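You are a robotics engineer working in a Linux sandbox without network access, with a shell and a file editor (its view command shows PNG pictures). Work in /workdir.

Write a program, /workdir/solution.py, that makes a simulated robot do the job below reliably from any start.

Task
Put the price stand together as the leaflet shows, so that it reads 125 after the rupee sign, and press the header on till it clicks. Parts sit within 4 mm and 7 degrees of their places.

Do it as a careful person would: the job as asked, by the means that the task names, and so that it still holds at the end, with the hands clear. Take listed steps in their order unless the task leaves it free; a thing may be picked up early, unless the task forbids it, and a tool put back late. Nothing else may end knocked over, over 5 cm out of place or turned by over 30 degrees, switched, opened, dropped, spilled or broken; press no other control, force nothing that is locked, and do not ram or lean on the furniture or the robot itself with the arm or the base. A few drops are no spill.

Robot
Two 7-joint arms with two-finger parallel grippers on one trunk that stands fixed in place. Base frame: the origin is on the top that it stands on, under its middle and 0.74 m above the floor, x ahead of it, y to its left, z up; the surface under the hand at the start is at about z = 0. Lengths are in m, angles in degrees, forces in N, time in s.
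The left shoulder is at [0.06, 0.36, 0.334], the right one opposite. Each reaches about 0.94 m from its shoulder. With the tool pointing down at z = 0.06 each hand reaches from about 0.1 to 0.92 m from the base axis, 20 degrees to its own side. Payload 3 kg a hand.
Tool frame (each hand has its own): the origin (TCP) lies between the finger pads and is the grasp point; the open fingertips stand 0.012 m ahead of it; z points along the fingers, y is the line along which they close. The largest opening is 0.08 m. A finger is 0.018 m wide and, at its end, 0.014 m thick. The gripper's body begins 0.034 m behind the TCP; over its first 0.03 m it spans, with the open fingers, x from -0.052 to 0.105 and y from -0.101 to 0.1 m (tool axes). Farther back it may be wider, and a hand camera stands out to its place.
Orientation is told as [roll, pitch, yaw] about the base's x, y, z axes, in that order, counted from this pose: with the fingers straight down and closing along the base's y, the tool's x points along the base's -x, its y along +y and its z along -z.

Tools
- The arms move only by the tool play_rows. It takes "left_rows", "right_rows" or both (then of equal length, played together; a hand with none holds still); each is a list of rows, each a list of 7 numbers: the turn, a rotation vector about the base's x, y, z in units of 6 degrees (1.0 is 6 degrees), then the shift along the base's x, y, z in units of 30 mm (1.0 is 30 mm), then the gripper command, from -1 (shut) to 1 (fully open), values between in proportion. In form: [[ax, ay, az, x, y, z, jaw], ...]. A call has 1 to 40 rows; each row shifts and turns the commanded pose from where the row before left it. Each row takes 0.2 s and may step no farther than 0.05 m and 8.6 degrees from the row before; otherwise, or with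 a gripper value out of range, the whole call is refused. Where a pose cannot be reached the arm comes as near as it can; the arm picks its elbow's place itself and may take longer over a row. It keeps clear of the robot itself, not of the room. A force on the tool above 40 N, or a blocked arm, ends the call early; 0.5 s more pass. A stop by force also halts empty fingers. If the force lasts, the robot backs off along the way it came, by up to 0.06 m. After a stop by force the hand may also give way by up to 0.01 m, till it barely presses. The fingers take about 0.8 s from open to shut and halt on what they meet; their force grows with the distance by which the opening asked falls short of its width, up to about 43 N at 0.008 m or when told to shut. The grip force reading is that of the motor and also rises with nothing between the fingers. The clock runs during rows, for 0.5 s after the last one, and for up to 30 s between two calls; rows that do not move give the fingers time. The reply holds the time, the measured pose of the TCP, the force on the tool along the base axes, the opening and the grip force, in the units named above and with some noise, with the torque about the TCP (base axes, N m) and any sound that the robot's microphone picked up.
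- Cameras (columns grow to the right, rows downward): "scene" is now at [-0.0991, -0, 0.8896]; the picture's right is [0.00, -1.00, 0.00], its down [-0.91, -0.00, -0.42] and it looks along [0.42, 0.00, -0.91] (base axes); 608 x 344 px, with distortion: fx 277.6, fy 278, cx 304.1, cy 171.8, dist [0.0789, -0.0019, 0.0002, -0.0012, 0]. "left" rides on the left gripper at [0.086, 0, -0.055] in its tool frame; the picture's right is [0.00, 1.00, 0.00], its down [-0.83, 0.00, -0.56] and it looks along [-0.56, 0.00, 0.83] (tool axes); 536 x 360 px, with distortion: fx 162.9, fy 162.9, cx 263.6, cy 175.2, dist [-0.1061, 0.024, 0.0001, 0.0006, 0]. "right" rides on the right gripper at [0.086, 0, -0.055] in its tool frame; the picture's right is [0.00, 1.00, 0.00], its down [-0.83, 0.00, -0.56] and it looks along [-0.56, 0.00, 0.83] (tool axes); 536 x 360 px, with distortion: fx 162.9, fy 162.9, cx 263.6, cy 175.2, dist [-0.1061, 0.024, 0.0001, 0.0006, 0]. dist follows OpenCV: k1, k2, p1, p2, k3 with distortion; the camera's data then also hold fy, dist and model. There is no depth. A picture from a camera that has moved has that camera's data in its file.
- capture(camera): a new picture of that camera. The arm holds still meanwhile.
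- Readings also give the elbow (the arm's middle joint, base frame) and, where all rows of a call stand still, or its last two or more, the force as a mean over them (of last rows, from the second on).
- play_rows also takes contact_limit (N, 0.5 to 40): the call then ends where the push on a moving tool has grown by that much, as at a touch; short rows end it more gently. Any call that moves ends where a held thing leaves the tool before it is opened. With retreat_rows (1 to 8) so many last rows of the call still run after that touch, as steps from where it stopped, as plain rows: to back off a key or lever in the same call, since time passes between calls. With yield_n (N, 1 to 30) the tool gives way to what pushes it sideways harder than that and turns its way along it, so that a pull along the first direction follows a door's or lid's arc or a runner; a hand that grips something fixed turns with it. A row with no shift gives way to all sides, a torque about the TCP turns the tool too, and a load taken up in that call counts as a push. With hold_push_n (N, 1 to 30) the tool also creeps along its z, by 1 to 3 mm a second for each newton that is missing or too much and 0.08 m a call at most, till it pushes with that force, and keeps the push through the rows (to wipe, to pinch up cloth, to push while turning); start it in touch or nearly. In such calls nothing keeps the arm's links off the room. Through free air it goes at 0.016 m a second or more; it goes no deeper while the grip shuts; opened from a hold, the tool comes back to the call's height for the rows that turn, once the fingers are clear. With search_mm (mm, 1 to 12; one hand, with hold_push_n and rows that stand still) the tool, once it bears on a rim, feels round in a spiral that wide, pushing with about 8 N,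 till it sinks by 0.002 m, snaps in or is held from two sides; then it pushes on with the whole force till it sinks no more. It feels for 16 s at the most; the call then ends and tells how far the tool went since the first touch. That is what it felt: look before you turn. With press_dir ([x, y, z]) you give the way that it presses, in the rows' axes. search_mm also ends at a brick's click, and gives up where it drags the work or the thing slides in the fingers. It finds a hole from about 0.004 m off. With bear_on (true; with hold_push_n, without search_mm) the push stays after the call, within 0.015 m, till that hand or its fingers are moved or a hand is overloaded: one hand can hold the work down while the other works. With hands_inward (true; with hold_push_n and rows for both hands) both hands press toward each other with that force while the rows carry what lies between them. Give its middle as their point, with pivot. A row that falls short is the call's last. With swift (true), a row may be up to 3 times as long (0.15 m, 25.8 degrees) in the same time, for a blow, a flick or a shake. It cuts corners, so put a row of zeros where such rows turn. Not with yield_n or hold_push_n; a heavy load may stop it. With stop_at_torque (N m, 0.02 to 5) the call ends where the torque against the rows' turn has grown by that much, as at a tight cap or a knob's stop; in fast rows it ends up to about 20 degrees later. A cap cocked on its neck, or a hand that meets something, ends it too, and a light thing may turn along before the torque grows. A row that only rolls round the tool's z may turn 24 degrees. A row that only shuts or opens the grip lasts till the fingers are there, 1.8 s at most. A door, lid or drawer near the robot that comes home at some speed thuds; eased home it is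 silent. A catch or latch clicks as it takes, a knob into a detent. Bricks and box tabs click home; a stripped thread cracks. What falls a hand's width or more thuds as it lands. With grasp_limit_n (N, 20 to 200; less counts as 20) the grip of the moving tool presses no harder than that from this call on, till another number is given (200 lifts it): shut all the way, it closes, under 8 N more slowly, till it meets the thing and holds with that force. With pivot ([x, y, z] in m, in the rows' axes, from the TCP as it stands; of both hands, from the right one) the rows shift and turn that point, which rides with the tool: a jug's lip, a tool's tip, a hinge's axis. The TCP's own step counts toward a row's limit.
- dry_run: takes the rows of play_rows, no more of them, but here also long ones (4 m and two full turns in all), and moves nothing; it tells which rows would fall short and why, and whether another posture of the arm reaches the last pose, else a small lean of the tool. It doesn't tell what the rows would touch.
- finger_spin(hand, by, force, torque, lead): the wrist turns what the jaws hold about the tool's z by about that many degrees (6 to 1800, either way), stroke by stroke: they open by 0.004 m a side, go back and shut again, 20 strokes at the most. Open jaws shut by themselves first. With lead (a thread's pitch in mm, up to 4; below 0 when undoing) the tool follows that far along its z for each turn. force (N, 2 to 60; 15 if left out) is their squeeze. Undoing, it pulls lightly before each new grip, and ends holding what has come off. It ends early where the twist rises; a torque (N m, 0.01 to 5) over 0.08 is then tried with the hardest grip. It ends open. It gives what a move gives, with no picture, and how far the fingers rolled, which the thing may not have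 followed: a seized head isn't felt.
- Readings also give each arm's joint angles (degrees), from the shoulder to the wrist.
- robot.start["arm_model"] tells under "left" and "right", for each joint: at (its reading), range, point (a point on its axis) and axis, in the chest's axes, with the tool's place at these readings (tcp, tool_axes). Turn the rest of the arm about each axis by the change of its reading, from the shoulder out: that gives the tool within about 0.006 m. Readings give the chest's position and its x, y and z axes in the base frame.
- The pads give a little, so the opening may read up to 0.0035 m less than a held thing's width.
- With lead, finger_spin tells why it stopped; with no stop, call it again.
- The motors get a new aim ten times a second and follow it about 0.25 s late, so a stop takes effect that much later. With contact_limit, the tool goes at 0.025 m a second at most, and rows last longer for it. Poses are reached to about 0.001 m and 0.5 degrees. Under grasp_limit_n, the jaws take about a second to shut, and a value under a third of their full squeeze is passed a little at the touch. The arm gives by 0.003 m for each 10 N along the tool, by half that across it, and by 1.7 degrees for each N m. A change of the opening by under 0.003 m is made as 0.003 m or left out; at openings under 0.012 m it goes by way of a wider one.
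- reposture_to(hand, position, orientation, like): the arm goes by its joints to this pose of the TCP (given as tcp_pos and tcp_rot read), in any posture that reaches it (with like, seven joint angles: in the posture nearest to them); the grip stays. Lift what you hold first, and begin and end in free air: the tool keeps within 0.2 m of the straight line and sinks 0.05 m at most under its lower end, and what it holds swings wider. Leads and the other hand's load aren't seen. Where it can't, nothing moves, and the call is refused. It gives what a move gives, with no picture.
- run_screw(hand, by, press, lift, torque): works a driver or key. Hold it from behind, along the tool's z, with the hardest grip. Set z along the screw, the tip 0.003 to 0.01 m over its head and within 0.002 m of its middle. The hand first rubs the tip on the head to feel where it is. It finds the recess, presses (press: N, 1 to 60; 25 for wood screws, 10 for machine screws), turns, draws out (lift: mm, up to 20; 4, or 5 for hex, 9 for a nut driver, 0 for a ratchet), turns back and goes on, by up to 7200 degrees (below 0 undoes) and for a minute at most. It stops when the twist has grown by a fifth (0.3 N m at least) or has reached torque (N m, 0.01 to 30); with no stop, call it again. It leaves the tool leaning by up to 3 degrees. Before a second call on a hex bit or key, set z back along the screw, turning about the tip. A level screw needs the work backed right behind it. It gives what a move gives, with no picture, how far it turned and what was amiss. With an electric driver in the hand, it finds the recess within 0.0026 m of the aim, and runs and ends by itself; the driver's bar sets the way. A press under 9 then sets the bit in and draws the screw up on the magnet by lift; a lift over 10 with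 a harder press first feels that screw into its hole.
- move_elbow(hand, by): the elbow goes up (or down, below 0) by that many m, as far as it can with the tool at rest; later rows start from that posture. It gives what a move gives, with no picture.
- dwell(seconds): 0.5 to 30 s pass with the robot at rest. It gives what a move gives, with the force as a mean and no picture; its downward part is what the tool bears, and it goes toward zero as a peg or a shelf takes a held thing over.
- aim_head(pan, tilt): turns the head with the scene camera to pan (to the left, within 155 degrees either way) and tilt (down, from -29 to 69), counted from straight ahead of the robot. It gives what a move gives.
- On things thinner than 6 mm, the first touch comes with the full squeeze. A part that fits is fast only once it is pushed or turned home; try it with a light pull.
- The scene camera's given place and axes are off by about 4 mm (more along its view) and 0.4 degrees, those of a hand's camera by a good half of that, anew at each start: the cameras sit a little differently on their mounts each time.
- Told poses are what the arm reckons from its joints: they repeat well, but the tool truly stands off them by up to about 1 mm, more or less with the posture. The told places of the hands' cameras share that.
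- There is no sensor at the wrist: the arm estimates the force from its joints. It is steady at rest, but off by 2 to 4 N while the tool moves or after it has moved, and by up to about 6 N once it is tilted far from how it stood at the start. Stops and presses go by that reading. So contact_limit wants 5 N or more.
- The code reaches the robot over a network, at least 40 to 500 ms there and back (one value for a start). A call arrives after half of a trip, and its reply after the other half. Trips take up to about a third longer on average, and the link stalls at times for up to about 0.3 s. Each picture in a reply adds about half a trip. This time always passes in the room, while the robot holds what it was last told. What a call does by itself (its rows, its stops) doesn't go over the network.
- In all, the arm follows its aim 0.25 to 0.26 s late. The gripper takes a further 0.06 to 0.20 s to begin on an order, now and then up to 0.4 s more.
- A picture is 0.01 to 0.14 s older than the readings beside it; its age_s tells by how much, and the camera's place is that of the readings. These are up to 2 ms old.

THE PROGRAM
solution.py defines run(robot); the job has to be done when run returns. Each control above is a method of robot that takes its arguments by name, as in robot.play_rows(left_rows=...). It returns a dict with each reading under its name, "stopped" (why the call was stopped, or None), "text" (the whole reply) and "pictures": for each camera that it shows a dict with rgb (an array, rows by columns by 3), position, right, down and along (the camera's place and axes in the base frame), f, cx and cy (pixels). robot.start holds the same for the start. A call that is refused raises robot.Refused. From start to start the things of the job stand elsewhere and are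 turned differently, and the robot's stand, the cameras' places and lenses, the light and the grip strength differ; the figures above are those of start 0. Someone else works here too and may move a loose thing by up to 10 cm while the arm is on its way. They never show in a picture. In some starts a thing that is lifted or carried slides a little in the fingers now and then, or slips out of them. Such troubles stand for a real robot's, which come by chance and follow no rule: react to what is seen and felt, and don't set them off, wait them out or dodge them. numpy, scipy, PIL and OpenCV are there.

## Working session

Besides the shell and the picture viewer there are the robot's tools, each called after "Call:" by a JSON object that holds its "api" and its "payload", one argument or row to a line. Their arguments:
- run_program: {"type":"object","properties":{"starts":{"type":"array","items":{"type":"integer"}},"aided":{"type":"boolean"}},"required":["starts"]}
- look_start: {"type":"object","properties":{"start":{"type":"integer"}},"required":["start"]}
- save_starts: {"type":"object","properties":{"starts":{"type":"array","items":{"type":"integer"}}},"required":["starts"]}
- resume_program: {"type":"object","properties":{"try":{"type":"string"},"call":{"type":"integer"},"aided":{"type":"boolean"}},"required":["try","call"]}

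Start 0 reads:
t: 0.0
left_tcp_pos: [0.5171, 0.2143, 0.2698]
left_tcp_rot: [0.0, 0.0, 0.1]
left_contact_force: [0.0, 0.0, 0.0]
left_moment: [0.0, 0.0, 0.0]
left_width: 0.08
left_grasp_force: 0.2
left_joint angles: [12.9, -7.0, 4.8, 136.6, 0.8, 50.4, 17.2]
left_elbow: [0.1, 0.3439, 0.658]
right_tcp_pos: [0.5734, -0.2403, 0.3429]
right_tcp_rot: [0.0, 0.1, 0.0]
right_contact_force: [0.0, 0.0, 0.0]
right_moment: [0.0, 0.0, 0.0]
right_width: 0.08
right_grasp_force: 0.0
right_joint angles: [7.0, -3.9, 6.0, 121.5, 0.5, 62.5, 12.7]
right_elbow: [0.1191, -0.344, 0.6549]
chest position: [-0.0001, 0.0, 0.334]
chest axes: [[1.0, 0.0004, 0.0], [-0.0004, 1.0, 0.0], [0.0, 0.0, 1.0]]
head pan, tilt: [0.0, 65.2]
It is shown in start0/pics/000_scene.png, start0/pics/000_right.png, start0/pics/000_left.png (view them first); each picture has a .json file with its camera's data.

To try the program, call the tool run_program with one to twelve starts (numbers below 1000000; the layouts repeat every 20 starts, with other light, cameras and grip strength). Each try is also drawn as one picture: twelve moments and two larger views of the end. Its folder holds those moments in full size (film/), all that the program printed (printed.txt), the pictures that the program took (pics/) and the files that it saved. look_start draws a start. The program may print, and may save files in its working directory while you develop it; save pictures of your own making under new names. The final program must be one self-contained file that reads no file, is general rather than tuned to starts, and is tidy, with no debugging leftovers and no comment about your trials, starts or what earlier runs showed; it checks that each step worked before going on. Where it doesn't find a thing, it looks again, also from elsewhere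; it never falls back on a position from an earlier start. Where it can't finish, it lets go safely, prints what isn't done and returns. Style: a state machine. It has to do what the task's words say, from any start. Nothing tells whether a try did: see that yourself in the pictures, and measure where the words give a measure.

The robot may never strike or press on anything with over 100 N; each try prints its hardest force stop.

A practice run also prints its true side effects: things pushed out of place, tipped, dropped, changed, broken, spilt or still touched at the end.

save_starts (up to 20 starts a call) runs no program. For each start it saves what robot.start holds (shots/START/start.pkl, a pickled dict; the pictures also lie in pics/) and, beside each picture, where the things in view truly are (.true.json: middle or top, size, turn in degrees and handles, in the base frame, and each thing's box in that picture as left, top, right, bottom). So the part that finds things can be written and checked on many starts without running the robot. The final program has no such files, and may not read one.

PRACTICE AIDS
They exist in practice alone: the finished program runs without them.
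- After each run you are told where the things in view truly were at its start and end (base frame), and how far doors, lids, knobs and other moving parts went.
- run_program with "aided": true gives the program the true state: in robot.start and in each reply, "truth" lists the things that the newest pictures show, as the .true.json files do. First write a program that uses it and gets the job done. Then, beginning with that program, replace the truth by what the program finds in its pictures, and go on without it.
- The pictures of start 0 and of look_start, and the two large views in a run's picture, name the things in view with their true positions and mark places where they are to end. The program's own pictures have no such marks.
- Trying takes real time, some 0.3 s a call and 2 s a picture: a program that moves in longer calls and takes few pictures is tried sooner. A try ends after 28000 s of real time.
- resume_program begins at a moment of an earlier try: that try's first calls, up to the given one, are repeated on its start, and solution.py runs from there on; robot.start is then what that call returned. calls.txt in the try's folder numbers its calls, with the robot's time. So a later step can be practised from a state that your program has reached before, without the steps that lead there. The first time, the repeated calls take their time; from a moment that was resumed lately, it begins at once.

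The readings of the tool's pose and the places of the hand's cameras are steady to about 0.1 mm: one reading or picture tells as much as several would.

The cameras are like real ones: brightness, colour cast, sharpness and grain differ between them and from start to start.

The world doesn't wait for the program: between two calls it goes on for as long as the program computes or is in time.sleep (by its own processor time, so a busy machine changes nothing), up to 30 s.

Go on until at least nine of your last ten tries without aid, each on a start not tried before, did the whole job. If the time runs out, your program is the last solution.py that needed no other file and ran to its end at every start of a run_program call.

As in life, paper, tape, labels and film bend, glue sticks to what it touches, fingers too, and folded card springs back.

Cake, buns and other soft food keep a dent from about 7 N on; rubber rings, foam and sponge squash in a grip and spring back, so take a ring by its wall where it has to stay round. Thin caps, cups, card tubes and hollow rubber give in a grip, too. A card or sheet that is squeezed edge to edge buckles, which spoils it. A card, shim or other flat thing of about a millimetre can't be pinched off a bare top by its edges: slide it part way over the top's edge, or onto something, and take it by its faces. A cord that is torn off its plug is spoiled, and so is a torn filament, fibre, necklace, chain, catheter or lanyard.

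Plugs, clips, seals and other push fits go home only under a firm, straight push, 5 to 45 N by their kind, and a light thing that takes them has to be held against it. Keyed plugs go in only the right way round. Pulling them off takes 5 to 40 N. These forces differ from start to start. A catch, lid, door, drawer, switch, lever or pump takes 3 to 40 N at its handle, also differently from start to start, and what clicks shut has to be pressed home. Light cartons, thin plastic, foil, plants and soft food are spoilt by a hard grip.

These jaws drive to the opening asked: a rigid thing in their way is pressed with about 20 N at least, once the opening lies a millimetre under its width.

```bash
cd /workdir; ls -laR . | head -50; cat start0/pics/*.json; nproc; free -g
```

```text
.:
total 16
drwxr-xr-x  4 agent agent 4096 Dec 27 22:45 .
drwxr-xr-x 22 root  root  4096 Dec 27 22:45 ..
drwxr-xr-x  2 agent agent 4096 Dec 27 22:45 pics
drwxr-xr-x  3 agent agent 4096 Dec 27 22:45 start0

./pics:
total 8
drwxr-xr-x 2 agent agent 4096 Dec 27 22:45 .
drwxr-xr-x 4 agent agent 4096 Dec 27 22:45 ..

./start0:
total 12
drwxr-xr-x 3 agent agent 4096 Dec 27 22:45 .
drwxr-xr-x 4 agent agent 4096 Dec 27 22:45 ..
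drwxr-xr-x 2 agent agent 4096 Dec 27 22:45 pics

./start0/pics:
total 736
drwxr-xr-x 2 agent agent   4096 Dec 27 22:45 .
drwxr-xr-x 3 agent agent   4096 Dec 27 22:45 ..
-rw-r--r-- 1 agent agent    274 Jan  1  1970 000_left.json
-rw-r--r-- 1 agent agent 216678 Jan  1  1970 000_left.png
-rw-r--r-- 1 agent agent    274 Jan  1  1970 000_right.json
-rw-r--r-- 1 agent agent 242151 Jan  1  1970 000_right.png
-rw-r--r-- 1 agent agent    272 Jan  1  1970 000_scene.json
-rw-r--r-- 1 agent agent 267967 Jan  1  1970 000_scene.png
{"position": [0.4312, 0.2142, 0.3237], "right": [-0.0005, 1.0, -0.0008], "down": [0.8271, 0.0008, 0.5621], "along": [0.5621, -0.0005, -0.8271], "f": 162.9, "cx": 263.6, "cy": 175.2, "fy": 162.9, "dist": [-0.1061, 0.024, 0.0001, 0.0006, 0], "model": "radial", "age_s": 0.025}{"position": [0.4883, -0.2407, 0.3977], "right": [0.0002, 1.0, -0.0007], "down": [0.8279, 0.0002, 0.5609], "along": [0.5609, -0.0007, -0.8279], "f": 162.9, "cx": 263.6, "cy": 175.2, "fy": 162.9, "dist": [-0.1061, 0.024, 0.0001, 0.0006, 0], "model": "radial", "age_s": 0.033}{"position": [-0.0991, -0.0, 0.8896], "right": [0.001, -1.0, 0.0], "down": [-0.9079, -0.0009, -0.4191], "along": [0.4191, 0.0004, -0.9079], "f": 277.6, "cx": 304.1, "cy": 171.8, "fy": 278.0, "dist": [0.0789, -0.0019, 0.0002, -0.0012, 0], "model": "radial", "age_s": 0.026}2
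               total        used        free      shared  buff/cache   available
Mem:               3           0           3           0           0           3
Swap:              0           0           0
```

View /workdir/start0/pics/000_scene.png

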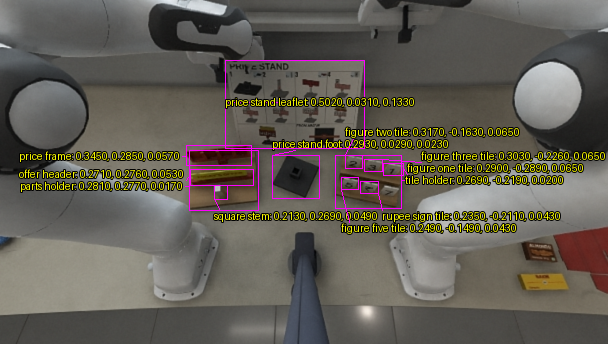

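View /workdir/start0/pics/000_left.png

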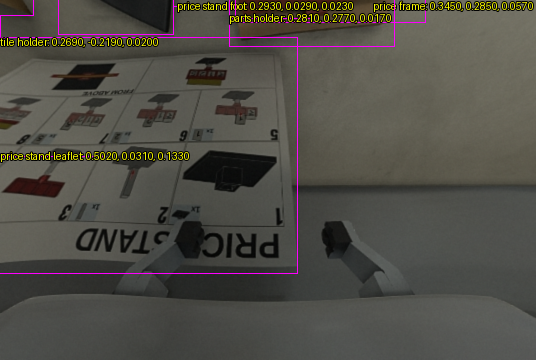

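View /workdir/start0/pics/000_right.png

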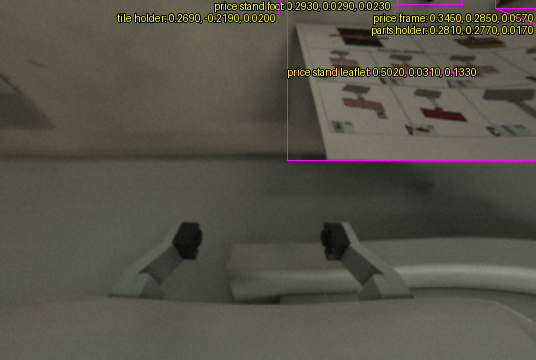

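Call:
{"api": "save_starts", "payload": {
  "starts": [0,1,2,3,4,5,6,7,8,9,10,11,12,13,14,15,16,17,18,19]
}}

```text
shots/0: start.pkl, pics/000_scene.true.json, pics/000_right.true.json, pics/000_left.true.json
shots/1: start.pkl, pics/000_scene.true.json, pics/000_right.true.json, pics/000_left.true.json
shots/2: start.pkl, pics/000_scene.true.json, pics/000_right.true.json, pics/000_left.true.json
shots/3: start.pkl, pics/000_scene.true.json, pics/000_right.true.json, pics/000_left.true.json
shots/4: start.pkl, pics/000_scene.true.json, pics/000_right.true.json, pics/000_left.true.json
shots/5: start.pkl, pics/000_scene.true.json, pics/000_right.true.json, pics/000_left.true.json
shots/6: start.pkl, pics/000_scene.true.json, pics/000_right.true.json, pics/000_left.true.json
shots/7: start.pkl, pics/000_scene.true.json, pics/000_right.true.json, pics/000_left.true.json
shots/8: start.pkl, pics/000_scene.true.json, pics/000_right.true.json, pics/000_left.true.json
shots/9: start.pkl, pics/000_scene.true.json, pics/000_right.true.json, pics/000_left.true.json
shots/10: start.pkl, pics/000_scene.true.json, pics/000_right.true.json, pics/000_left.true.json
shots/11: start.pkl, pics/000_scene.true.json, pics/000_right.true.json, pics/000_left.true.json
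shots/12: start.pkl, pics/000_scene.true.json, pics/000_right.true.json, pics/000_left.true.json
shots/13: start.pkl, pics/000_scene.true.json, pics/000_right.true.json, pics/000_left.true.json
shots/14: start.pkl, pics/000_scene.true.json, pics/000_right.true.json, pics/000_left.true.json
shots/15: start.pkl, pics/000_scene.true.json, pics/000_right.true.json, pics/000_left.true.json
shots/16: start.pkl, pics/000_scene.true.json, pics/000_right.true.json, pics/000_left.true.json
shots/17: start.pkl, pics/000_scene.true.json, pics/000_right.true.json, pics/000_left.true.json
shots/18: start.pkl, pics/000_scene.true.json, pics/000_right.true.json, pics/000_left.true.json
shots/19: start.pkl, pics/000_scene.true.json, pics/000_right.true.json, pics/000_left.true.json
```

```bash
cd /workdir; ls shots/0 shots/0/pics; python3 -c "
import json
d=json.load(open('shots/0/pics/000_scene.true.json'))
print(json.dumps(d,indent=0)[:100])
for x in (d if isinstance(d,list) else d.items()): print(x)
import pickle
s=pickle.load(open('shots/0/start.pkl','rb'))
for k,v in s.items():
    if k!='pictures': print(k,':',v)
print({k:v for k,v in s['pictures']['scene'].items() if k!='rgb'})
"; python3 -c "import cv2,scipy,numpy,sys;print(cv2.__version__,scipy.__version__,numpy.__version__,sys.version)"; pip list 2>/dev/null
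```

```text
shots/0:
pics
start.pkl

shots/0/pics:
000_left.json
000_left.png
000_left.true.json
000_right.json
000_right.png
000_right.true.json
000_scene.json
000_scene.png
000_scene.true.json
{
"time_s": 0.0,
"things": [
{
"name": "price stand foot",
"centre": [
0.293,
0.029,
0.023
],
"size"
('time_s', 0.0)
('things', [{'name': 'price stand foot', 'centre': [0.293, 0.029, 0.023], 'size': [0.125, 0.125, 0.046], 'yaw': -23.0, 'tilt': 0, 'foot_top_z': [0.0, 0.046], 'box': [272, 155, 319, 198]}, {'name': 'square stem', 'centre': [0.213, 0.269, 0.049], 'size': [0.02, 0.02, 0.085], 'yaw': -83.0, 'tilt': 0, 'foot_top_z': [0.006, 0.091], 'box': [214, 185, 227, 199]}, {'name': 'price frame', 'centre': [0.345, 0.285, 0.057], 'size': [0.198, 0.03, 0.078], 'yaw': -83.0, 'tilt': 0, 'foot_top_z': [0.018, 0.096], 'box': [186, 145, 251, 165]}, {'name': 'rupee sign tile', 'centre': [0.235, -0.211, 0.043], 'size': [0.044, 0.005, 0.07], 'yaw': -102.0, 'tilt': 0, 'foot_top_z': [0.008, 0.078], 'box': [360, 181, 378, 193]}, {'name': 'figure one tile', 'centre': [0.29, -0.289, 0.065], 'size': [0.044, 0.005, 0.07], 'yaw': -102.0, 'tilt': 0, 'foot_top_z': [0.03, 0.1], 'box': [383, 163, 403, 175]}, {'name': 'figure two tile', 'centre': [0.317, -0.163, 0.065], 'size': [0.044, 0.005, 0.07], 'yaw': -102.0, 'tilt': 0, 'foot_top_z': [0.03, 0.1], 'box': [345, 155, 362, 168]}, {'name': 'figure five tile', 'centre': [0.249, -0.149, 0.043], 'size': [0.044, 0.005, 0.07], 'yaw': -102.0, 'tilt': 0, 'foot_top_z': [0.008, 0.078], 'box': [341, 177, 358, 189]}, {'name': 'offer header', 'centre': [0.271, 0.276, 0.053], 'size': [0.198, 0.014, 0.07], 'yaw': -83.0, 'tilt': 0, 'foot_top_z': [0.018, 0.088], 'box': [190, 169, 253, 185]}, {'name': 'price stand leaflet', 'centre': [0.502, 0.031, 0.133], 'size': [0.42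, 0.193, 0.265], 'yaw': -90.0, 'tilt': 0, 'foot_top_z': [0.0, 0.265], 'box': [225, 60, 364, 148]}, {'name': 'parts holder', 'centre': [0.281, 0.277, 0.017], 'size': [0.22, 0.19, 0.033], 'yaw': -83.0, 'tilt': 0, 'foot_top_z': [0.0, 0.033], 'box': [189, 150, 258, 210]}, {'name': 'figure three tile', 'centre': [0.303, -0.226, 0.065], 'size': [0.044, 0.005, 0.07], 'yaw': -102.0, 'tilt': 0, 'foot_top_z': [0.03, 0.1], 'box': [364, 159, 382, 171]}, {'name': 'tile holder', 'centre': [0.269, -0.219, 0.02], 'size': [0.2, 0.14, 0.039], 'yaw': -102.0, 'tilt': 0, 'foot_top_z': [0.0, 0.039], 'box': [335, 155, 401, 208]}])
stopped : None
text : t: 0.0
left_tcp_pos: [0.5171, 0.2143, 0.2698]
left_tcp_rot: [0.0, 0.0, 0.1]
left_contact_force: [0.0, 0.0, 0.0]
left_moment: [0.0, 0.0, 0.0]
left_width: 0.08
left_grasp_force: 0.2
left_joint angles: [12.9, -7.0, 4.8, 136.6, 0.8, 50.4, 17.2]
left_elbow: [0.1, 0.3439, 0.658]
right_tcp_pos: [0.5734, -0.2403, 0.3429]
right_tcp_rot: [0.0, 0.1, 0.0]
right_contact_force: [0.0, 0.0, 0.0]
right_moment: [0.0, 0.0, 0.0]
right_width: 0.08
right_grasp_force: 0.0
right_joint angles: [7.0, -3.9, 6.0, 121.5, 0.5, 62.5, 12.7]
right_elbow: [0.1191, -0.344, 0.6549]
chest position: [-0.0001, 0.0, 0.334]
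chest axes: [[1.0, 0.0004, 0.0], [-0.0004, 1.0, 0.0], [0.0, 0.0, 1.0]]
head pan, tilt: [0.0, 65.2]
t : 0.0
left_tcp_pos : [0.5171, 0.2143, 0.2698]
left_tcp_rot : [0.0, 0.0, 0.1]
left_contact_force : [0.0, 0.0, 0.0]
left_moment : [0.0, 0.0, 0.0]
left_width : 0.08
left_grasp_force : 0.2
left_joint angles : [12.9, -7.0, 4.8, 136.6, 0.8, 50.4, 17.2]
left_elbow : [0.1, 0.3439, 0.658]
right_tcp_pos : [0.5734, -0.2403, 0.3429]
right_tcp_rot : [0.0, 0.1, 0.0]
right_contact_force : [0.0, 0.0, 0.0]
right_moment : [0.0, 0.0, 0.0]
right_width : 0.08
right_grasp_force : 0.0
right_joint angles : [7.0, -3.9, 6.0, 121.5, 0.5, 62.5, 12.7]
right_elbow : [0.1191, -0.344, 0.6549]
chest position : [-0.0001, 0.0, 0.334]
chest axes : [[1.0, 0.0004, 0.0], [-0.0004, 1.0, 0.0], [0.0, 0.0, 1.0]]
head pan, tilt : [0.0, 65.2]
arm_model : {'left': {'at': [12.89, -7.03, 4.75, 136.56, 0.76, 50.45, 17.17], 'range': [[-164.0, 164.0], [-99.0, 99.0], [-164.0, 164.0], [6.0, 174.0], [-164.0, 164.0], [-33.0, 179.0], [-209.0, 119.0]], 'point': [[0.06, 0.36, 0.0], [0.06, 0.36, 0.0], [0.0223, 0.3686, 0.3137], [0.1003, 0.3438, 0.3237], [0.4332, 0.2401, 0.1428], [0.4332, 0.2401, 0.1428], [0.5173, 0.2142, 0.0358]], 'axis': [[0.0, 0.0, -1.0], [0.223, 0.9748, 0.0], [0.1193, -0.0273, -0.9925], [0.3024, 0.9531, 0.0101], [-0.7369, 0.227, 0.6367], [0.2943, 0.9557, -0.0001], [-0.0001, 0.0001, 1.0]], 'slides': [False, False, False, False, False, False, False], 'tcp': [0.5173, 0.2142, -0.0642], 'tool_axes': [[-1.0, -0.0009, -0.0001], [-0.0009, 1.0, -0.0001], [0.0001, -0.0001, -1.0]]}, 'right': {'at': [6.96, -3.91, 6.03, 121.5, 0.47, 62.46, 12.75], 'range': [[-164.0, 164.0], [-99.0, 99.0], [-164.0, 164.0], [6.0, 174.0], [-164.0, 164.0], [-33.0, 179.0], [-209.0, 119.0]], 'point': [[0.06, -0.36, 0.0], [0.06, -0.36, 0.0], [0.0386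, -0.3626, 0.3153], [0.1188, -0.3441, 0.3209], [0.4878, -0.2598, 0.216], [0.4878, -0.2598, 0.216], [0.5735, -0.2404, 0.1089]], 'axis': [[0.0, 0.0, 1.0], [-0.1212, 0.9926, 0.0], [-0.0676, -0.0083, 0.9977], [-0.2246, 0.9744, -0.0072], [0.8642, 0.1957, -0.4636], [-0.2209, 0.9753, 0.0001], [-0.0013, -0.0002, -1.0]], 'slides': [False, False, False, False, False, False, False], 'tcp': [0.5734, -0.2404, 0.0089], 'tool_axes': [[-1.0, -0.0002, 0.0013], [-0.0002, 1.0, -0.0002], [-0.0013, -0.0002, -1.0]]}}
{'position': array([-0.0991, -0.    ,  0.8896]), 'right': array([ 0.001, -1.   ,  0.   ]), 'down': array([-9.079e-01, -9.000e-04, -4.191e-01]), 'along': array([ 4.191e-01,  4.000e-04, -9.079e-01]), 'f': 277.6, 'cx': 304.1, 'cy': 171.8, 'fy': 278.0, 'dist': array([ 0.0789, -0.0019,  0.0002, -0.0012,  0.    ]), 'model': 'radial', 'age_s': 0.026}
4.12.0 1.16.1 2.3.5 3.13.15 (main, Aug  5 2026, 12:25:43) [GCC 15.3.0]
```

```bash
cd /workdir; cat > /tmp/a.py <<'E'
import json,pickle,numpy as np,cv2
for i in range(20):
    d=json.load(open(f'shots/{i}/pics/000_scene.true.json'))
    s=pickle.load(open(f'shots/{i}/start.pkl','rb'))
    print('---',i,s['left_tcp_pos'],s['right_tcp_pos'],s['chest position'],s['head pan, tilt'],s['pictures']['scene']['position'], s['pictures']['scene']['f'],s['pictures']['left']['f'],s['pictures']['left']['rgb'].shape)
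    for t in sorted(d['things'],key=lambda t:t['name']):
        print('   %-22s'%t['name'],t['centre'],t['size'],t['yaw'],t['tilt'],{k:v for k,v in t.items() if k not in('name','centre','size','yaw','tilt','box','foot_top_z')} or '')
ims=[pickle.load(open(f'shots/{i}/start.pkl','rb'))['pictures']['scene']['rgb'] for i in range(20)]
print([im.shape for im in ims])
for k in range(2):
  m=np.vstack([np.hstack([cv2.resize(ims[k*10+r*2+c][30:260,130:480],None,fx=2,fy=2,interpolation=cv2.INTER_CUBIC) for c in range(2)]) for r in range(5)])
  cv2.imwrite(f'/tmp/m{k}.png',m[...,::-1])
E
python3 /tmp/a.py
```

```text
--- 0 [0.5171, 0.2143, 0.2698] [0.5734, -0.2403, 0.3429] [-0.0001, 0.0, 0.334] [0.0, 65.2] [-0.0991 -0.      0.8896] 277.6 162.9 (360, 536, 3)
   figure five tile       [0.249, -0.149, 0.043] [0.044, 0.005, 0.07] -102.0 0 
   figure one tile        [0.29, -0.289, 0.065] [0.044, 0.005, 0.07] -102.0 0 
   figure three tile      [0.303, -0.226, 0.065] [0.044, 0.005, 0.07] -102.0 0 
   figure two tile        [0.317, -0.163, 0.065] [0.044, 0.005, 0.07] -102.0 0 
   offer header           [0.271, 0.276, 0.053] [0.198, 0.014, 0.07] -83.0 0 
   parts holder           [0.281, 0.277, 0.017] [0.22, 0.19, 0.033] -83.0 0 
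   price frame            [0.345, 0.285, 0.057] [0.198, 0.03, 0.078] -83.0 0 
   price stand foot       [0.293, 0.029, 0.023] [0.125, 0.125, 0.046] -23.0 0 
   price stand leaflet    [0.502, 0.031, 0.133] [0.42, 0.193, 0.265] -90.0 0 
   rupee sign tile        [0.235, -0.211, 0.043] [0.044, 0.005, 0.07] -102.0 0 
   square stem            [0.213, 0.269, 0.049] [0.02, 0.02, 0.085] -83.0 0 
   tile holder            [0.269, -0.219, 0.02] [0.2, 0.14, 0.039] -102.0 0 Traceback (most recent call last):
  File "/tmp/a.py", line 5, in <module>
    print('---',i,s['left_tcp_pos'],s['right_tcp_pos'],s['chest position'],s['head pan, tilt'],s['pictures']['scene']['position'], s['pictures']['scene']['f'],s['pictures']['left']['f'],s['pictures']['left']['rgb'].shape)
                                                                           ~^^^^^^^^^^^^^^^^^^
KeyError: 'head pan, tilt'
```

```bash
cd /workdir; sed -i "s/s\['head pan, tilt'\]/s.get('head pan, tilt')/" /tmp/a.py; python3 /tmp/a.py
```

```text
--- 0 [0.5171, 0.2143, 0.2698] [0.5734, -0.2403, 0.3429] [-0.0001, 0.0, 0.334] [0.0, 65.2] [-0.0991 -0.      0.8896] 277.6 162.9 (360, 536, 3)
   figure five tile       [0.249, -0.149, 0.043] [0.044, 0.005, 0.07] -102.0 0 
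   figure one tile        [0.29, -0.289, 0.065] [0.044, 0.005, 0.07] -102.0 0 
   figure three tile      [0.303, -0.226, 0.065] [0.044, 0.005, 0.07] -102.0 0 
   figure two tile        [0.317, -0.163, 0.065] [0.044, 0.005, 0.07] -102.0 0 
   offer header           [0.271, 0.276, 0.053] [0.198, 0.014, 0.07] -83.0 0 
   parts holder           [0.281, 0.277, 0.017] [0.22, 0.19, 0.033] -83.0 0 
   price frame            [0.345, 0.285, 0.057] [0.198, 0.03, 0.078] -83.0 0 
   price stand foot       [0.293, 0.029, 0.023] [0.125, 0.125, 0.046] -23.0 0 
   price stand leaflet    [0.502, 0.031, 0.133] [0.42, 0.193, 0.265] -90.0 0 
   rupee sign tile        [0.235, -0.211, 0.043] [0.044, 0.005, 0.07] -102.0 0 
   square stem            [0.213, 0.269, 0.049] [0.02, 0.02, 0.085] -83.0 0 
   tile holder            [0.269, -0.219, 0.02] [0.2, 0.14, 0.039] -102.0 0 
--- 1 [0.5118, 0.3019, 0.3197] [0.5654, -0.2126, 0.3369] [0.0, -0.0, 0.3338] None [-0.1446 -0.3441  0.8144] 451.5 162.9 (360, 536, 3)
   figure five tile       [0.284, -0.096, 0.043] [0.044, 0.005, 0.07] -93.0 0 
   figure one tile        [0.347, -0.228, 0.065] [0.044, 0.005, 0.07] -93.0 0 
   figure seven tile      [0.277, -0.224, 0.043] [0.044, 0.005, 0.07] -93.0 0 
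   figure three tile      [0.351, -0.164, 0.065] [0.044, 0.005, 0.07] -93.0 0 
   figure two tile        [0.354, -0.1, 0.065] [0.044, 0.005, 0.07] -93.0 0 
   offer header           [0.322, 0.328, 0.053] [0.198, 0.014, 0.07] -85.0 0 
   parts holder           [0.332, 0.329, 0.017] [0.22, 0.19, 0.033] -85.0 0 
   price frame            [0.396, 0.335, 0.057] [0.198, 0.03, 0.078] -85.0 0 
   price stand foot       [0.28, 0.079, 0.023] [0.125, 0.125, 0.046] 134.0 0 
   price stand leaflet    [0.582, 0.102, 0.133] [0.42, 0.193, 0.265] -91.0 0 
   rupee sign tile        [0.281, -0.16, 0.043] [0.044, 0.005, 0.07] -93.0 0 
   square stem            [0.264, 0.323, 0.049] [0.02, 0.02, 0.085] -85.0 0 
   tile holder            [0.316, -0.162, 0.02] [0.2, 0.14, 0.039] -93.0 0 
--- 2 [0.5243, 0.1954, 0.2983] [0.5408, -0.3141, 0.2458] [-0.0, 0.0, 0.334] None [-0.0495  0.1237  1.0461] 452.7 162.9 (360, 536, 3)
   figure five tile       [0.179, -0.145, 0.043] [0.044, 0.005, 0.07] -91.0 0 
   figure one tile        [0.248, -0.273, 0.065] [0.044, 0.005, 0.07] -91.0 0 
   figure seven tile      [0.178, -0.273, 0.043] [0.044, 0.005, 0.07] -91.0 0 
   figure three tile      [0.248, -0.209, 0.065] [0.044, 0.005, 0.07] -91.0 0 
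   figure two tile        [0.249, -0.145, 0.065] [0.044, 0.005, 0.07] -91.0 0 
   offer header           [0.222, 0.258, 0.053] [0.198, 0.014, 0.07] -93.0 0 
   parts holder           [0.232, 0.258, 0.017] [0.22, 0.19, 0.033] -93.0 0 
   price frame            [0.296, 0.255, 0.057] [0.198, 0.03, 0.078] -93.0 0 
   price stand foot       [0.226, 0.0, 0.023] [0.125, 0.125, 0.046] 168.0 0 
   price stand leaflet    [0.473, -0.008, 0.133] [0.42, 0.193, 0.265] -94.0 0 
   rupee sign tile        [0.178, -0.209, 0.043] [0.044, 0.005, 0.07] -91.0 0 
   square stem            [0.164, 0.261, 0.049] [0.02, 0.02, 0.085] -93.0 0 
   tile holder            [0.213, -0.209, 0.02] [0.2, 0.14, 0.039] -91.0 0 
--- 3 [0.5095, 0.2422, 0.252] [0.5588, -0.1398, 0.2608] [0.0, -0.0001, 0.3339] None [0.0727 0.042  1.0137] 452.7 162.9 (360, 536, 3)
   figure five tile       [0.285, -0.098, 0.043] [0.044, 0.005, 0.07] -93.0 0 
   figure one tile        [0.347, -0.23, 0.065] [0.044, 0.005, 0.07] -93.0 0 
   figure seven tile      [0.277, -0.226, 0.043] [0.044, 0.005, 0.07] -93.0 0 
   figure three tile      [0.351, -0.166, 0.065] [0.044, 0.005, 0.07] -93.0 0 
   figure two tile        [0.355, -0.103, 0.065] [0.044, 0.005, 0.07] -93.0 0 
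   offer header           [0.324, 0.303, 0.053] [0.198, 0.014, 0.07] -95.0 0 
   parts holder           [0.334, 0.303, 0.017] [0.22, 0.19, 0.033] -95.0 0 
   price frame            [0.398, 0.297, 0.057] [0.198, 0.03, 0.078] -95.0 0 
   price stand foot       [0.356, 0.098, 0.023] [0.125, 0.125, 0.046] 89.0 0 
   price stand leaflet    [0.587, 0.153, 0.133] [0.42, 0.193, 0.265] -81.0 0 
   rupee sign tile        [0.281, -0.162, 0.043] [0.044, 0.005, 0.07] -93.0 0 
   square stem            [0.266, 0.308, 0.049] [0.02, 0.02, 0.085] -95.0 0 
   tile holder            [0.316, -0.164, 0.02] [0.2, 0.14, 0.039] -93.0 0 
--- 4 [0.5889, 0.2123, 0.3104] [0.5151, -0.2497, 0.2981] [-0.0, -0.0002, 0.3343] None [0.1018 0.6359 0.7525] 452.7 162.9 (360, 536, 3)
   figure five tile       [0.29, -0.141, 0.043] [0.044, 0.005, 0.07] -90.0 0 
   figure one tile        [0.36, -0.269, 0.065] [0.044, 0.005, 0.07] -90.0 0 
   figure seven tile      [0.29, -0.269, 0.043] [0.044, 0.005, 0.07] -90.0 0 
   figure three tile      [0.36, -0.205, 0.065] [0.044, 0.005, 0.07] -90.0 0 
   figure two tile        [0.36, -0.141, 0.065] [0.044, 0.005, 0.07] -90.0 0 
   offer header           [0.321, 0.301, 0.053] [0.198, 0.014, 0.07] -87.0 0 
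   parts holder           [0.331, 0.301, 0.017] [0.22, 0.19, 0.033] -87.0 0 
   price frame            [0.396, 0.305, 0.057] [0.198, 0.03, 0.078] -87.0 0 
   price stand foot       [0.302, 0.027, 0.023] [0.125, 0.125, 0.046] -63.0 0 
   price stand leaflet    [0.559, 0.112, 0.133] [0.42, 0.193, 0.265] -94.0 0 
   rupee sign tile        [0.29, -0.205, 0.043] [0.044, 0.005, 0.07] -90.0 0 
   square stem            [0.263, 0.298, 0.049] [0.02, 0.02, 0.085] -87.0 0 
   tile holder            [0.325, -0.205, 0.02] [0.2, 0.14, 0.039] -90.0 0 
--- 5 [0.4876, 0.3071, 0.2974] [0.5969, -0.2509, 0.3184] [-0.0001, 0.0001, 0.3341] None [0.02   0.7464 0.7944] 452.7 162.9 (360, 536, 3)
   figure five tile       [0.234, -0.092, 0.043] [0.044, 0.005, 0.07] -94.0 0 
   figure one tile        [0.296, -0.225, 0.065] [0.044, 0.005, 0.07] -94.0 0 
   figure three tile      [0.3, -0.161, 0.065] [0.044, 0.005, 0.07] -94.0 0 
   figure two tile        [0.304, -0.097, 0.065] [0.044, 0.005, 0.07] -94.0 0 
   offer header           [0.275, 0.332, 0.053] [0.198, 0.014, 0.07] -83.0 0 
   parts holder           [0.285, 0.333, 0.017] [0.22, 0.19, 0.033] -83.0 0 
   price frame            [0.349, 0.34, 0.057] [0.198, 0.03, 0.078] -83.0 0 
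   price stand foot       [0.289, 0.059, 0.023] [0.125, 0.125, 0.046] 36.0 0 
   price stand leaflet    [0.531, 0.049, 0.133] [0.42, 0.193, 0.265] -91.0 0 
   rupee sign tile        [0.23, -0.156, 0.043] [0.044, 0.005, 0.07] -94.0 0 
   square stem            [0.217, 0.325, 0.049] [0.02, 0.02, 0.085] -83.0 0 
   tile holder            [0.265, -0.158, 0.02] [0.2, 0.14, 0.039] -94.0 0 
--- 6 [0.4897, 0.2165, 0.2826] [0.6011, -0.3144, 0.331] [0.0001, 0.0001, 0.334] None [ 0.0027 -0.0286  1.0726] 452.7 162.9 (360, 536, 3)
   figure five tile       [0.236, -0.142, 0.043] [0.044, 0.005, 0.07] -88.0 0 
   figure one tile        [0.311, -0.267, 0.065] [0.044, 0.005, 0.07] -88.0 0 
   figure three tile      [0.308, -0.203, 0.065] [0.044, 0.005, 0.07] -88.0 0 
   figure two tile        [0.306, -0.139, 0.065] [0.044, 0.005, 0.07] -88.0 0 
   offer header           [0.274, 0.263, 0.053] [0.198, 0.014, 0.07] -85.0 0 
   parts holder           [0.284, 0.264, 0.017] [0.22, 0.19, 0.033] -85.0 0 
   price frame            [0.348, 0.269, 0.057] [0.198, 0.03, 0.078] -85.0 0 
   price stand foot       [0.318, 0.035, 0.023] [0.125, 0.125, 0.046] -12.0 0 
   price stand leaflet    [0.526, 0.019, 0.133] [0.42, 0.193, 0.265] -88.0 0 
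   rupee sign tile        [0.238, -0.206, 0.043] [0.044, 0.005, 0.07] -88.0 0 
   square stem            [0.216, 0.259, 0.049] [0.02, 0.02, 0.085] -85.0 0 
--- 7 [0.5394, 0.2249, 0.2585] [0.624, -0.1688, 0.309] [0.0003, -0.0001, 0.3338] None [ 0.1731 -0.6068  0.6877] 452.7 162.9 (360, 536, 3)
   figure five tile       [0.291, -0.097, 0.043] [0.044, 0.005, 0.07] -89.0 0 
   figure one tile        [0.364, -0.224, 0.065] [0.044, 0.005, 0.07] -89.0 0 
   figure seven tile      [0.294, -0.225, 0.043] [0.044, 0.005, 0.07] -89.0 0 
   figure three tile      [0.363, -0.16, 0.065] [0.044, 0.005, 0.07] -89.0 0 
   figure two tile        [0.361, -0.096, 0.065] [0.044, 0.005, 0.07] -89.0 0 
   offer header           [0.32, 0.305, 0.053] [0.198, 0.014, 0.07] -90.0 0 
   parts holder           [0.33, 0.305, 0.017] [0.22, 0.19, 0.033] -90.0 0 
   price frame            [0.395, 0.305, 0.057] [0.198, 0.03, 0.078] -90.0 0 
   price stand foot       [0.314, 0.045, 0.023] [0.125, 0.125, 0.046] -75.0 0 
   price stand leaflet    [0.588, 0.018, 0.133] [0.42, 0.193, 0.265] -83.0 0 
   rupee sign tile        [0.293, -0.161, 0.043] [0.044, 0.005, 0.07] -89.0 0 
   square stem            [0.262, 0.305, 0.049] [0.02, 0.02, 0.085] -90.0 0 
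   tile holder            [0.328, -0.16, 0.02] [0.2, 0.14, 0.039] -89.0 0 
--- 8 [0.5385, 0.1532, 0.3042] [0.4602, -0.3115, 0.3344] [-0.0, 0.0001, 0.3339] None [ 0.0326 -0.2009  0.9696] 336.6 162.9 (360, 536, 3)
   figure five tile       [0.283, -0.196, 0.043] [0.044, 0.005, 0.07] -83.0 0 
   figure one tile        [0.368, -0.314, 0.065] [0.044, 0.005, 0.07] -83.0 0 
   figure seven tile      [0.299, -0.323, 0.043] [0.044, 0.005, 0.07] -83.0 0 
   figure three tile      [0.36, -0.251, 0.065] [0.044, 0.005, 0.07] -83.0 0 
   figure two tile        [0.353, -0.187, 0.065] [0.044, 0.005, 0.07] -83.0 0 
   offer header           [0.32, 0.248, 0.053] [0.198, 0.014, 0.07] -77.0 0 
   parts holder           [0.329, 0.25, 0.017] [0.22, 0.19, 0.033] -77.0 0 
   price frame            [0.392, 0.265, 0.057] [0.198, 0.03, 0.078] -77.0 0 
   price stand foot       [0.303, -0.032, 0.023] [0.125, 0.125, 0.046] 158.0 0 
   price stand leaflet    [0.566, -0.057, 0.133] [0.42, 0.193, 0.265] -90.0 0 
   rupee sign tile        [0.291, -0.259, 0.043] [0.044, 0.005, 0.07] -83.0 0 
   square stem            [0.263, 0.234, 0.049] [0.02, 0.02, 0.085] -77.0 0 
   tile holder            [0.326, -0.255, 0.02] [0.2, 0.14, 0.039] -83.0 0 
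--- 9 [0.4817, 0.2755, 0.2654] [0.5552, -0.1626, 0.3123] [0.0001, -0.0001, 0.3339] None [ 0.0333 -0.0997  0.9862] 452.7 162.9 (360, 536, 3)
   figure five tile       [0.291, -0.044, 0.043] [0.044, 0.005, 0.07] -86.0 0 
   figure one tile        [0.369, -0.167, 0.065] [0.044, 0.005, 0.07] -86.0 0 
   figure seven tile      [0.3, -0.172, 0.043] [0.044, 0.005, 0.07] -86.0 0 
   figure three tile      [0.365, -0.103, 0.065] [0.044, 0.005, 0.07] -86.0 0 
   figure two tile        [0.361, -0.039, 0.065] [0.044, 0.005, 0.07] -86.0 0 
   offer header           [0.316, 0.35, 0.053] [0.198, 0.014, 0.07] -94.0 0 
   parts holder           [0.326, 0.349, 0.017] [0.22, 0.19, 0.033] -94.0 0 
   price frame            [0.39, 0.345, 0.057] [0.198, 0.03, 0.078] -94.0 0 
   price stand foot       [0.263, 0.1, 0.023] [0.125, 0.125, 0.046] 21.0 0 
   price stand leaflet    [0.583, 0.22, 0.133] [0.42, 0.193, 0.265] -84.0 0 
   rupee sign tile        [0.295, -0.108, 0.043] [0.044, 0.005, 0.07] -86.0 0 
   square stem            [0.258, 0.354, 0.049] [0.02, 0.02, 0.085] -94.0 0 
   tile holder            [0.33, -0.105, 0.02] [0.2, 0.14, 0.039] -86.0 0 
--- 10 [0.5575, 0.3682, 0.3411] [0.5559, -0.0651, 0.3264] [0.0, 0.0, 0.3341] None [ 0.0989 -0.0258  1.0045] 335.8 162.9 (360, 536, 3)
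   figure five tile       [0.291, -0.042, 0.043] [0.044, 0.005, 0.07] -92.0 0 
   figure one tile        [0.358, -0.172, 0.065] [0.044, 0.005, 0.07] -92.0 0 
   figure seven tile      [0.288, -0.17, 0.043] [0.044, 0.005, 0.07] -92.0 0 
   figure three tile      [0.36, -0.108, 0.065] [0.044, 0.005, 0.07] -92.0 0 
   figure two tile        [0.361, -0.044, 0.065] [0.044, 0.005, 0.07] -92.0 0 
   offer header           [0.323, 0.405, 0.053] [0.198, 0.014, 0.07] -102.0 0 
   parts holder           [0.332, 0.403, 0.017] [0.22, 0.19, 0.033] -102.0 0 
   price frame            [0.396, 0.389, 0.057] [0.198, 0.03, 0.078] -102.0 0 
   price stand foot       [0.361, 0.108, 0.023] [0.125, 0.125, 0.046] -120.0 0 
   price stand leaflet    [0.58, 0.2, 0.133] [0.42, 0.193, 0.265] -86.0 0 
   rupee sign tile        [0.29, -0.106, 0.043] [0.044, 0.005, 0.07] -92.0 0 
   square stem            [0.266, 0.417, 0.049] [0.02, 0.02, 0.085] -102.0 0 
   tile holder            [0.325, -0.107, 0.02] [0.2, 0.14, 0.039] -92.0 0 
--- 11 [0.5358, 0.1588, 0.2809] [0.4907, -0.2292, 0.2494] [-0.0001, 0.0001, 0.334] None [0.0981 0.8557 0.368 ] 452.7 162.9 (360, 536, 3)
   figure five tile       [0.231, -0.145, 0.043] [0.044, 0.005, 0.07] -101.0 0 
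   figure one tile        [0.274, -0.284, 0.065] [0.044, 0.005, 0.07] -101.0 0 
   figure seven tile      [0.205, -0.27, 0.043] [0.044, 0.005, 0.07] -101.0 0 
   figure three tile      [0.287, -0.221, 0.065] [0.044, 0.005, 0.07] -101.0 0 
   figure two tile        [0.299, -0.158, 0.065] [0.044, 0.005, 0.07] -101.0 0 
   offer header           [0.266, 0.267, 0.053] [0.198, 0.014, 0.07] -75.0 0 
   parts holder           [0.275, 0.269, 0.017] [0.22, 0.19, 0.033] -75.0 0 
   price frame            [0.338, 0.286, 0.057] [0.198, 0.03, 0.078] -75.0 0 
   price stand foot       [0.246, 0.025, 0.023] [0.125, 0.125, 0.046] -51.0 0 
   price stand leaflet    [0.536, 0.003, 0.133] [0.42, 0.193, 0.265] -93.0 0 
   rupee sign tile        [0.218, -0.207, 0.043] [0.044, 0.005, 0.07] -101.0 0 
   square stem            [0.21, 0.252, 0.049] [0.02, 0.02, 0.085] -75.0 0 
   tile holder            [0.252, -0.214, 0.02] [0.2, 0.14, 0.039] -101.0 0 
--- 12 [0.5444, 0.128, 0.2644] [0.5797, -0.3235, 0.3178] [-0.0001, 0.0001, 0.3342] [2.6, 67.0] [-0.1014  0.0026  0.8877] 255.6 162.9 (360, 536, 3)
   figure five tile       [0.248, -0.142, 0.043] [0.044, 0.005, 0.07] -93.0 0 
   figure one tile        [0.312, -0.273, 0.065] [0.044, 0.005, 0.07] -93.0 0 
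   figure seven tile      [0.242, -0.27, 0.043] [0.044, 0.005, 0.07] -93.0 0 
   figure three tile      [0.315, -0.21, 0.065] [0.044, 0.005, 0.07] -93.0 0 
   figure two tile        [0.318, -0.146, 0.065] [0.044, 0.005, 0.07] -93.0 0 
   offer header           [0.268, 0.259, 0.053] [0.198, 0.014, 0.07] -84.0 0 
   parts holder           [0.278, 0.26, 0.017] [0.22, 0.19, 0.033] -84.0 0 
   price frame            [0.343, 0.267, 0.057] [0.198, 0.03, 0.078] -84.0 0 
   price stand foot       [0.229, 0.008, 0.023] [0.125, 0.125, 0.046] 51.0 0 
   price stand leaflet    [0.514, -0.014, 0.133] [0.42, 0.193, 0.265] -90.0 0 
   rupee sign tile        [0.245, -0.206, 0.043] [0.044, 0.005, 0.07] -93.0 0 
   square stem            [0.21, 0.254, 0.049] [0.02, 0.02, 0.085] -84.0 0 
   tile holder            [0.28, -0.208, 0.02] [0.2, 0.14, 0.039] -93.0 0 
--- 13 [0.5826, 0.1272, 0.2758] [0.5013, -0.4463, 0.2727] [0.0, 0.0, 0.3338] None [0.1654 0.6283 0.7071] 435.6 162.9 (360, 536, 3)
   figure five tile       [0.279, -0.195, 0.043] [0.044, 0.005, 0.07] -94.0 0 
   figure one tile        [0.34, -0.328, 0.065] [0.044, 0.005, 0.07] -94.0 0 
   figure seven tile      [0.27, -0.323, 0.043] [0.044, 0.005, 0.07] -94.0 0 
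   figure three tile      [0.344, -0.264, 0.065] [0.044, 0.005, 0.07] -94.0 0 
   figure two tile        [0.349, -0.2, 0.065] [0.044, 0.005, 0.07] -94.0 0 
   offer header           [0.323, 0.206, 0.053] [0.198, 0.014, 0.07] -100.0 0 
   parts holder           [0.333, 0.204, 0.017] [0.22, 0.19, 0.033] -100.0 0 
   price frame            [0.396, 0.193, 0.057] [0.198, 0.03, 0.078] -100.0 0 
   price stand foot       [0.327, -0.042, 0.023] [0.125, 0.125, 0.046] -137.0 0 
   price stand leaflet    [0.587, 0.043, 0.133] [0.42, 0.193, 0.265] -95.0 0 
   rupee sign tile        [0.275, -0.259, 0.043] [0.044, 0.005, 0.07] -94.0 0 
   square stem            [0.266, 0.216, 0.049] [0.02, 0.02, 0.085] -100.0 0 
   tile holder            [0.31, -0.262, 0.02] [0.2, 0.14, 0.039] -94.0 0 
--- 14 [0.4367, 0.2115, 0.323] [0.5281, -0.1876, 0.3058] [-0.0, 0.0002, 0.334] None [-0.1179 -0.3076  0.8378] 433.3 162.9 (360, 536, 3)
   figure five tile       [0.243, -0.095, 0.043] [0.044, 0.005, 0.07] -96.0 0 
   figure one tile        [0.298, -0.23, 0.065] [0.044, 0.005, 0.07] -96.0 0 
   figure seven tile      [0.228, -0.223, 0.043] [0.044, 0.005, 0.07] -96.0 0 
   figure three tile      [0.305, -0.167, 0.065] [0.044, 0.005, 0.07] -96.0 0 
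   figure two tile        [0.312, -0.103, 0.065] [0.044, 0.005, 0.07] -96.0 0 
   offer header           [0.274, 0.298, 0.053] [0.198, 0.014, 0.07] -87.0 0 
   parts holder           [0.284, 0.298, 0.017] [0.22, 0.19, 0.033] -87.0 0 
   price frame            [0.349, 0.302, 0.057] [0.198, 0.03, 0.078] -87.0 0 
   price stand foot       [0.295, 0.051, 0.023] [0.125, 0.125, 0.046] -2.0 0 
   price stand leaflet    [0.526, 0.114, 0.133] [0.42, 0.193, 0.265] -93.0 0 
   rupee sign tile        [0.235, -0.159, 0.043] [0.044, 0.005, 0.07] -96.0 0 
   square stem            [0.216, 0.295, 0.049] [0.02, 0.02, 0.085] -87.0 0 
   tile holder            [0.27, -0.163, 0.02] [0.2, 0.14, 0.039] -96.0 0 
--- 15 [0.5191, 0.2202, 0.3138] [0.5458, -0.313, 0.3013] [0.0002, -0.0, 0.334] None [-0.5958 -0.6268  0.8919] 452.7 162.9 (360, 536, 3)
   figure five tile       [0.18, -0.143, 0.043] [0.044, 0.005, 0.07] -88.0 0 
   figure three tile      [0.252, -0.205, 0.065] [0.044, 0.005, 0.07] -88.0 0 
   figure two tile        [0.25, -0.141, 0.065] [0.044, 0.005, 0.07] -88.0 0 
   offer header           [0.216, 0.274, 0.053] [0.198, 0.014, 0.07] -96.0 0 
   parts holder           [0.226, 0.273, 0.017] [0.22, 0.19, 0.033] -96.0 0 
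   price frame            [0.291, 0.266, 0.057] [0.198, 0.03, 0.078] -96.0 0 
   price stand foot       [0.198, 0.027, 0.023] [0.125, 0.125, 0.046] -49.0 0 
   price stand leaflet    [0.485, 0.057, 0.133] [0.42, 0.193, 0.265] -97.0 0 
   rupee sign tile        [0.182, -0.207, 0.043] [0.044, 0.005, 0.07] -88.0 0 
   square stem            [0.159, 0.28, 0.049] [0.02, 0.02, 0.085] -96.0 0 
   tile holder            [0.217, -0.206, 0.02] [0.2, 0.14, 0.039] -88.0 0 
--- 16 [0.5514, 0.0945, 0.2508] [0.4619, -0.336, 0.3317] [0.0, -0.0, 0.334] None [0.0101 0.1083 0.9848] 405.3 162.9 (360, 536, 3)
   figure five tile       [0.291, -0.197, 0.043] [0.044, 0.005, 0.07] -89.0 0 
   figure one tile        [0.364, -0.323, 0.065] [0.044, 0.005, 0.07] -89.0 0 
   figure seven tile      [0.294, -0.325, 0.043] [0.044, 0.005, 0.07] -89.0 0 
   figure three tile      [0.363, -0.259, 0.065] [0.044, 0.005, 0.07] -89.0 0 
   figure two tile        [0.361, -0.195, 0.065] [0.044, 0.005, 0.07] -89.0 0 
   offer header           [0.318, 0.23, 0.053] [0.198, 0.014, 0.07] -75.0 0 
   parts holder           [0.327, 0.232, 0.017] [0.22, 0.19, 0.033] -75.0 0 
   price frame            [0.39, 0.249, 0.057] [0.198, 0.03, 0.078] -75.0 0 
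   price stand foot       [0.309, -0.032, 0.023] [0.125, 0.125, 0.046] -120.0 0 
   price stand leaflet    [0.563, -0.04, 0.133] [0.42, 0.193, 0.265] -91.0 0 
   rupee sign tile        [0.293, -0.261, 0.043] [0.044, 0.005, 0.07] -89.0 0 
   square stem            [0.261, 0.215, 0.049] [0.02, 0.02, 0.085] -75.0 0 
   tile holder            [0.328, -0.26, 0.02] [0.2, 0.14, 0.039] -89.0 0 
--- 17 [0.511, 0.2443, 0.2433] [0.5028, -0.1776, 0.2869] [-0.0, -0.0, 0.3341] None [0.1093 0.7047 0.6719] 353.5 162.9 (360, 536, 3)
   figure five tile       [0.273, -0.095, 0.043] [0.044, 0.005, 0.07] -98.0 0 
   figure one tile        [0.324, -0.232, 0.065] [0.044, 0.005, 0.07] -98.0 0 
   figure seven tile      [0.255, -0.222, 0.043] [0.044, 0.005, 0.07] -98.0 0 
   figure three tile      [0.333, -0.169, 0.065] [0.044, 0.005, 0.07] -98.0 0 
   figure two tile        [0.342, -0.105, 0.065] [0.044, 0.005, 0.07] -98.0 0 
   offer header           [0.318, 0.305, 0.053] [0.198, 0.014, 0.07] -95.0 0 
   parts holder           [0.328, 0.304, 0.017] [0.22, 0.19, 0.033] -95.0 0 
   price frame            [0.393, 0.299, 0.057] [0.198, 0.03, 0.078] -95.0 0 
   price stand foot       [0.286, 0.063, 0.023] [0.125, 0.125, 0.046] -165.0 0 
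   price stand leaflet    [0.583, 0.134, 0.133] [0.42, 0.193, 0.265] -98.0 0 
   rupee sign tile        [0.264, -0.159, 0.043] [0.044, 0.005, 0.07] -98.0 0 
   square stem            [0.26, 0.311, 0.049] [0.02, 0.02, 0.085] -95.0 0 
   tile holder            [0.299, -0.164, 0.02] [0.2, 0.14, 0.039] -98.0 0 
--- 18 [0.556, 0.0651, 0.3295] [0.4975, -0.4333, 0.2529] [0.0002, -0.0001, 0.3341] None [-0.1537  0.3798  0.9057] 452.7 162.9 (360, 536, 3)
   figure five tile       [0.183, -0.195, 0.043] [0.044, 0.005, 0.07] -95.0 0 
   figure one tile        [0.241, -0.329, 0.065] [0.044, 0.005, 0.07] -95.0 0 
   figure seven tile      [0.171, -0.322, 0.043] [0.044, 0.005, 0.07] -95.0 0 
   figure three tile      [0.247, -0.265, 0.065] [0.044, 0.005, 0.07] -95.0 0 
   figure two tile        [0.252, -0.201, 0.065] [0.044, 0.005, 0.07] -95.0 0 
   offer header           [0.22, 0.233, 0.053] [0.198, 0.014, 0.07] -88.0 0 
   price frame            [0.295, 0.236, 0.057] [0.198, 0.03, 0.078] -88.0 0 
   price stand foot       [0.163, -0.038, 0.023] [0.125, 0.125, 0.046] 76.0 0 
   price stand leaflet    [0.431, -0.125, 0.133] [0.42, 0.193, 0.265] -91.0 0 
   rupee sign tile        [0.177, -0.259, 0.043] [0.044, 0.005, 0.07] -95.0 0 
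   tile holder            [0.212, -0.262, 0.02] [0.2, 0.14, 0.039] -95.0 0 
--- 19 [0.533, 0.1718, 0.2645] [0.5518, -0.2277, 0.3186] [-0.0002, 0.0, 0.334] None [ 0.0044 -0.0299  1.0146] 452.7 162.9 (360, 536, 3)
   figure five tile       [0.235, -0.149, 0.043] [0.044, 0.005, 0.07] -91.0 0 
   figure one tile        [0.303, -0.279, 0.065] [0.044, 0.005, 0.07] -91.0 0 
   figure seven tile      [0.233, -0.277, 0.043] [0.044, 0.005, 0.07] -91.0 0 
   figure three tile      [0.304, -0.215, 0.065] [0.044, 0.005, 0.07] -91.0 0 
   figure two tile        [0.305, -0.151, 0.065] [0.044, 0.005, 0.07] -91.0 0 
   offer header           [0.266, 0.269, 0.053] [0.198, 0.014, 0.07] -85.0 0 
   parts holder           [0.275, 0.27, 0.017] [0.22, 0.19, 0.033] -85.0 0 
   price frame            [0.34, 0.275, 0.057] [0.198, 0.03, 0.078] -85.0 0 
   price stand foot       [0.215, 0.057, 0.023] [0.125, 0.125, 0.046] 80.0 0 
   price stand leaflet    [0.514, 0.102, 0.133] [0.42, 0.193, 0.265] -85.0 0 
   rupee sign tile        [0.234, -0.213, 0.043] [0.044, 0.005, 0.07] -91.0 0 
   square stem            [0.208, 0.264, 0.049] [0.02, 0.02, 0.085] -85.0 0 
   tile holder            [0.269, -0.214, 0.02] [0.2, 0.14, 0.039] -91.0 0 
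[(344, 608, 3), (344, 608, 3), (344, 608, 3), (344, 608, 3), (344, 608, 3), (344, 608, 3), (344, 608, 3), (344, 608, 3), (344, 608, 3), (344, 608, 3), (344, 608, 3), (344, 608, 3), (344, 608, 3), (344, 608, 3), (344, 608, 3), (344, 608, 3), (344, 608, 3), (344, 608, 3), (344, 608, 3), (344, 608, 3)]
```

```bash
cd /workdir; cat > /tmp/a.py <<'E'
import json,pickle,numpy as np,cv2
ims=[pickle.load(open(f'shots/{i}/start.pkl','rb'))['pictures']['scene']['rgb'] for i in range(20)]
for k in range(2):
  m=np.vstack([np.hstack([ims[min(19,k*12+r*3+c)] for c in range(3)]) for r in range(4 if k==0 else 3)])
  cv2.imwrite(f'/tmp/m{k}.png',m[...,::-1])
E
python3 /tmp/a.py
```

```text
(no output)
```

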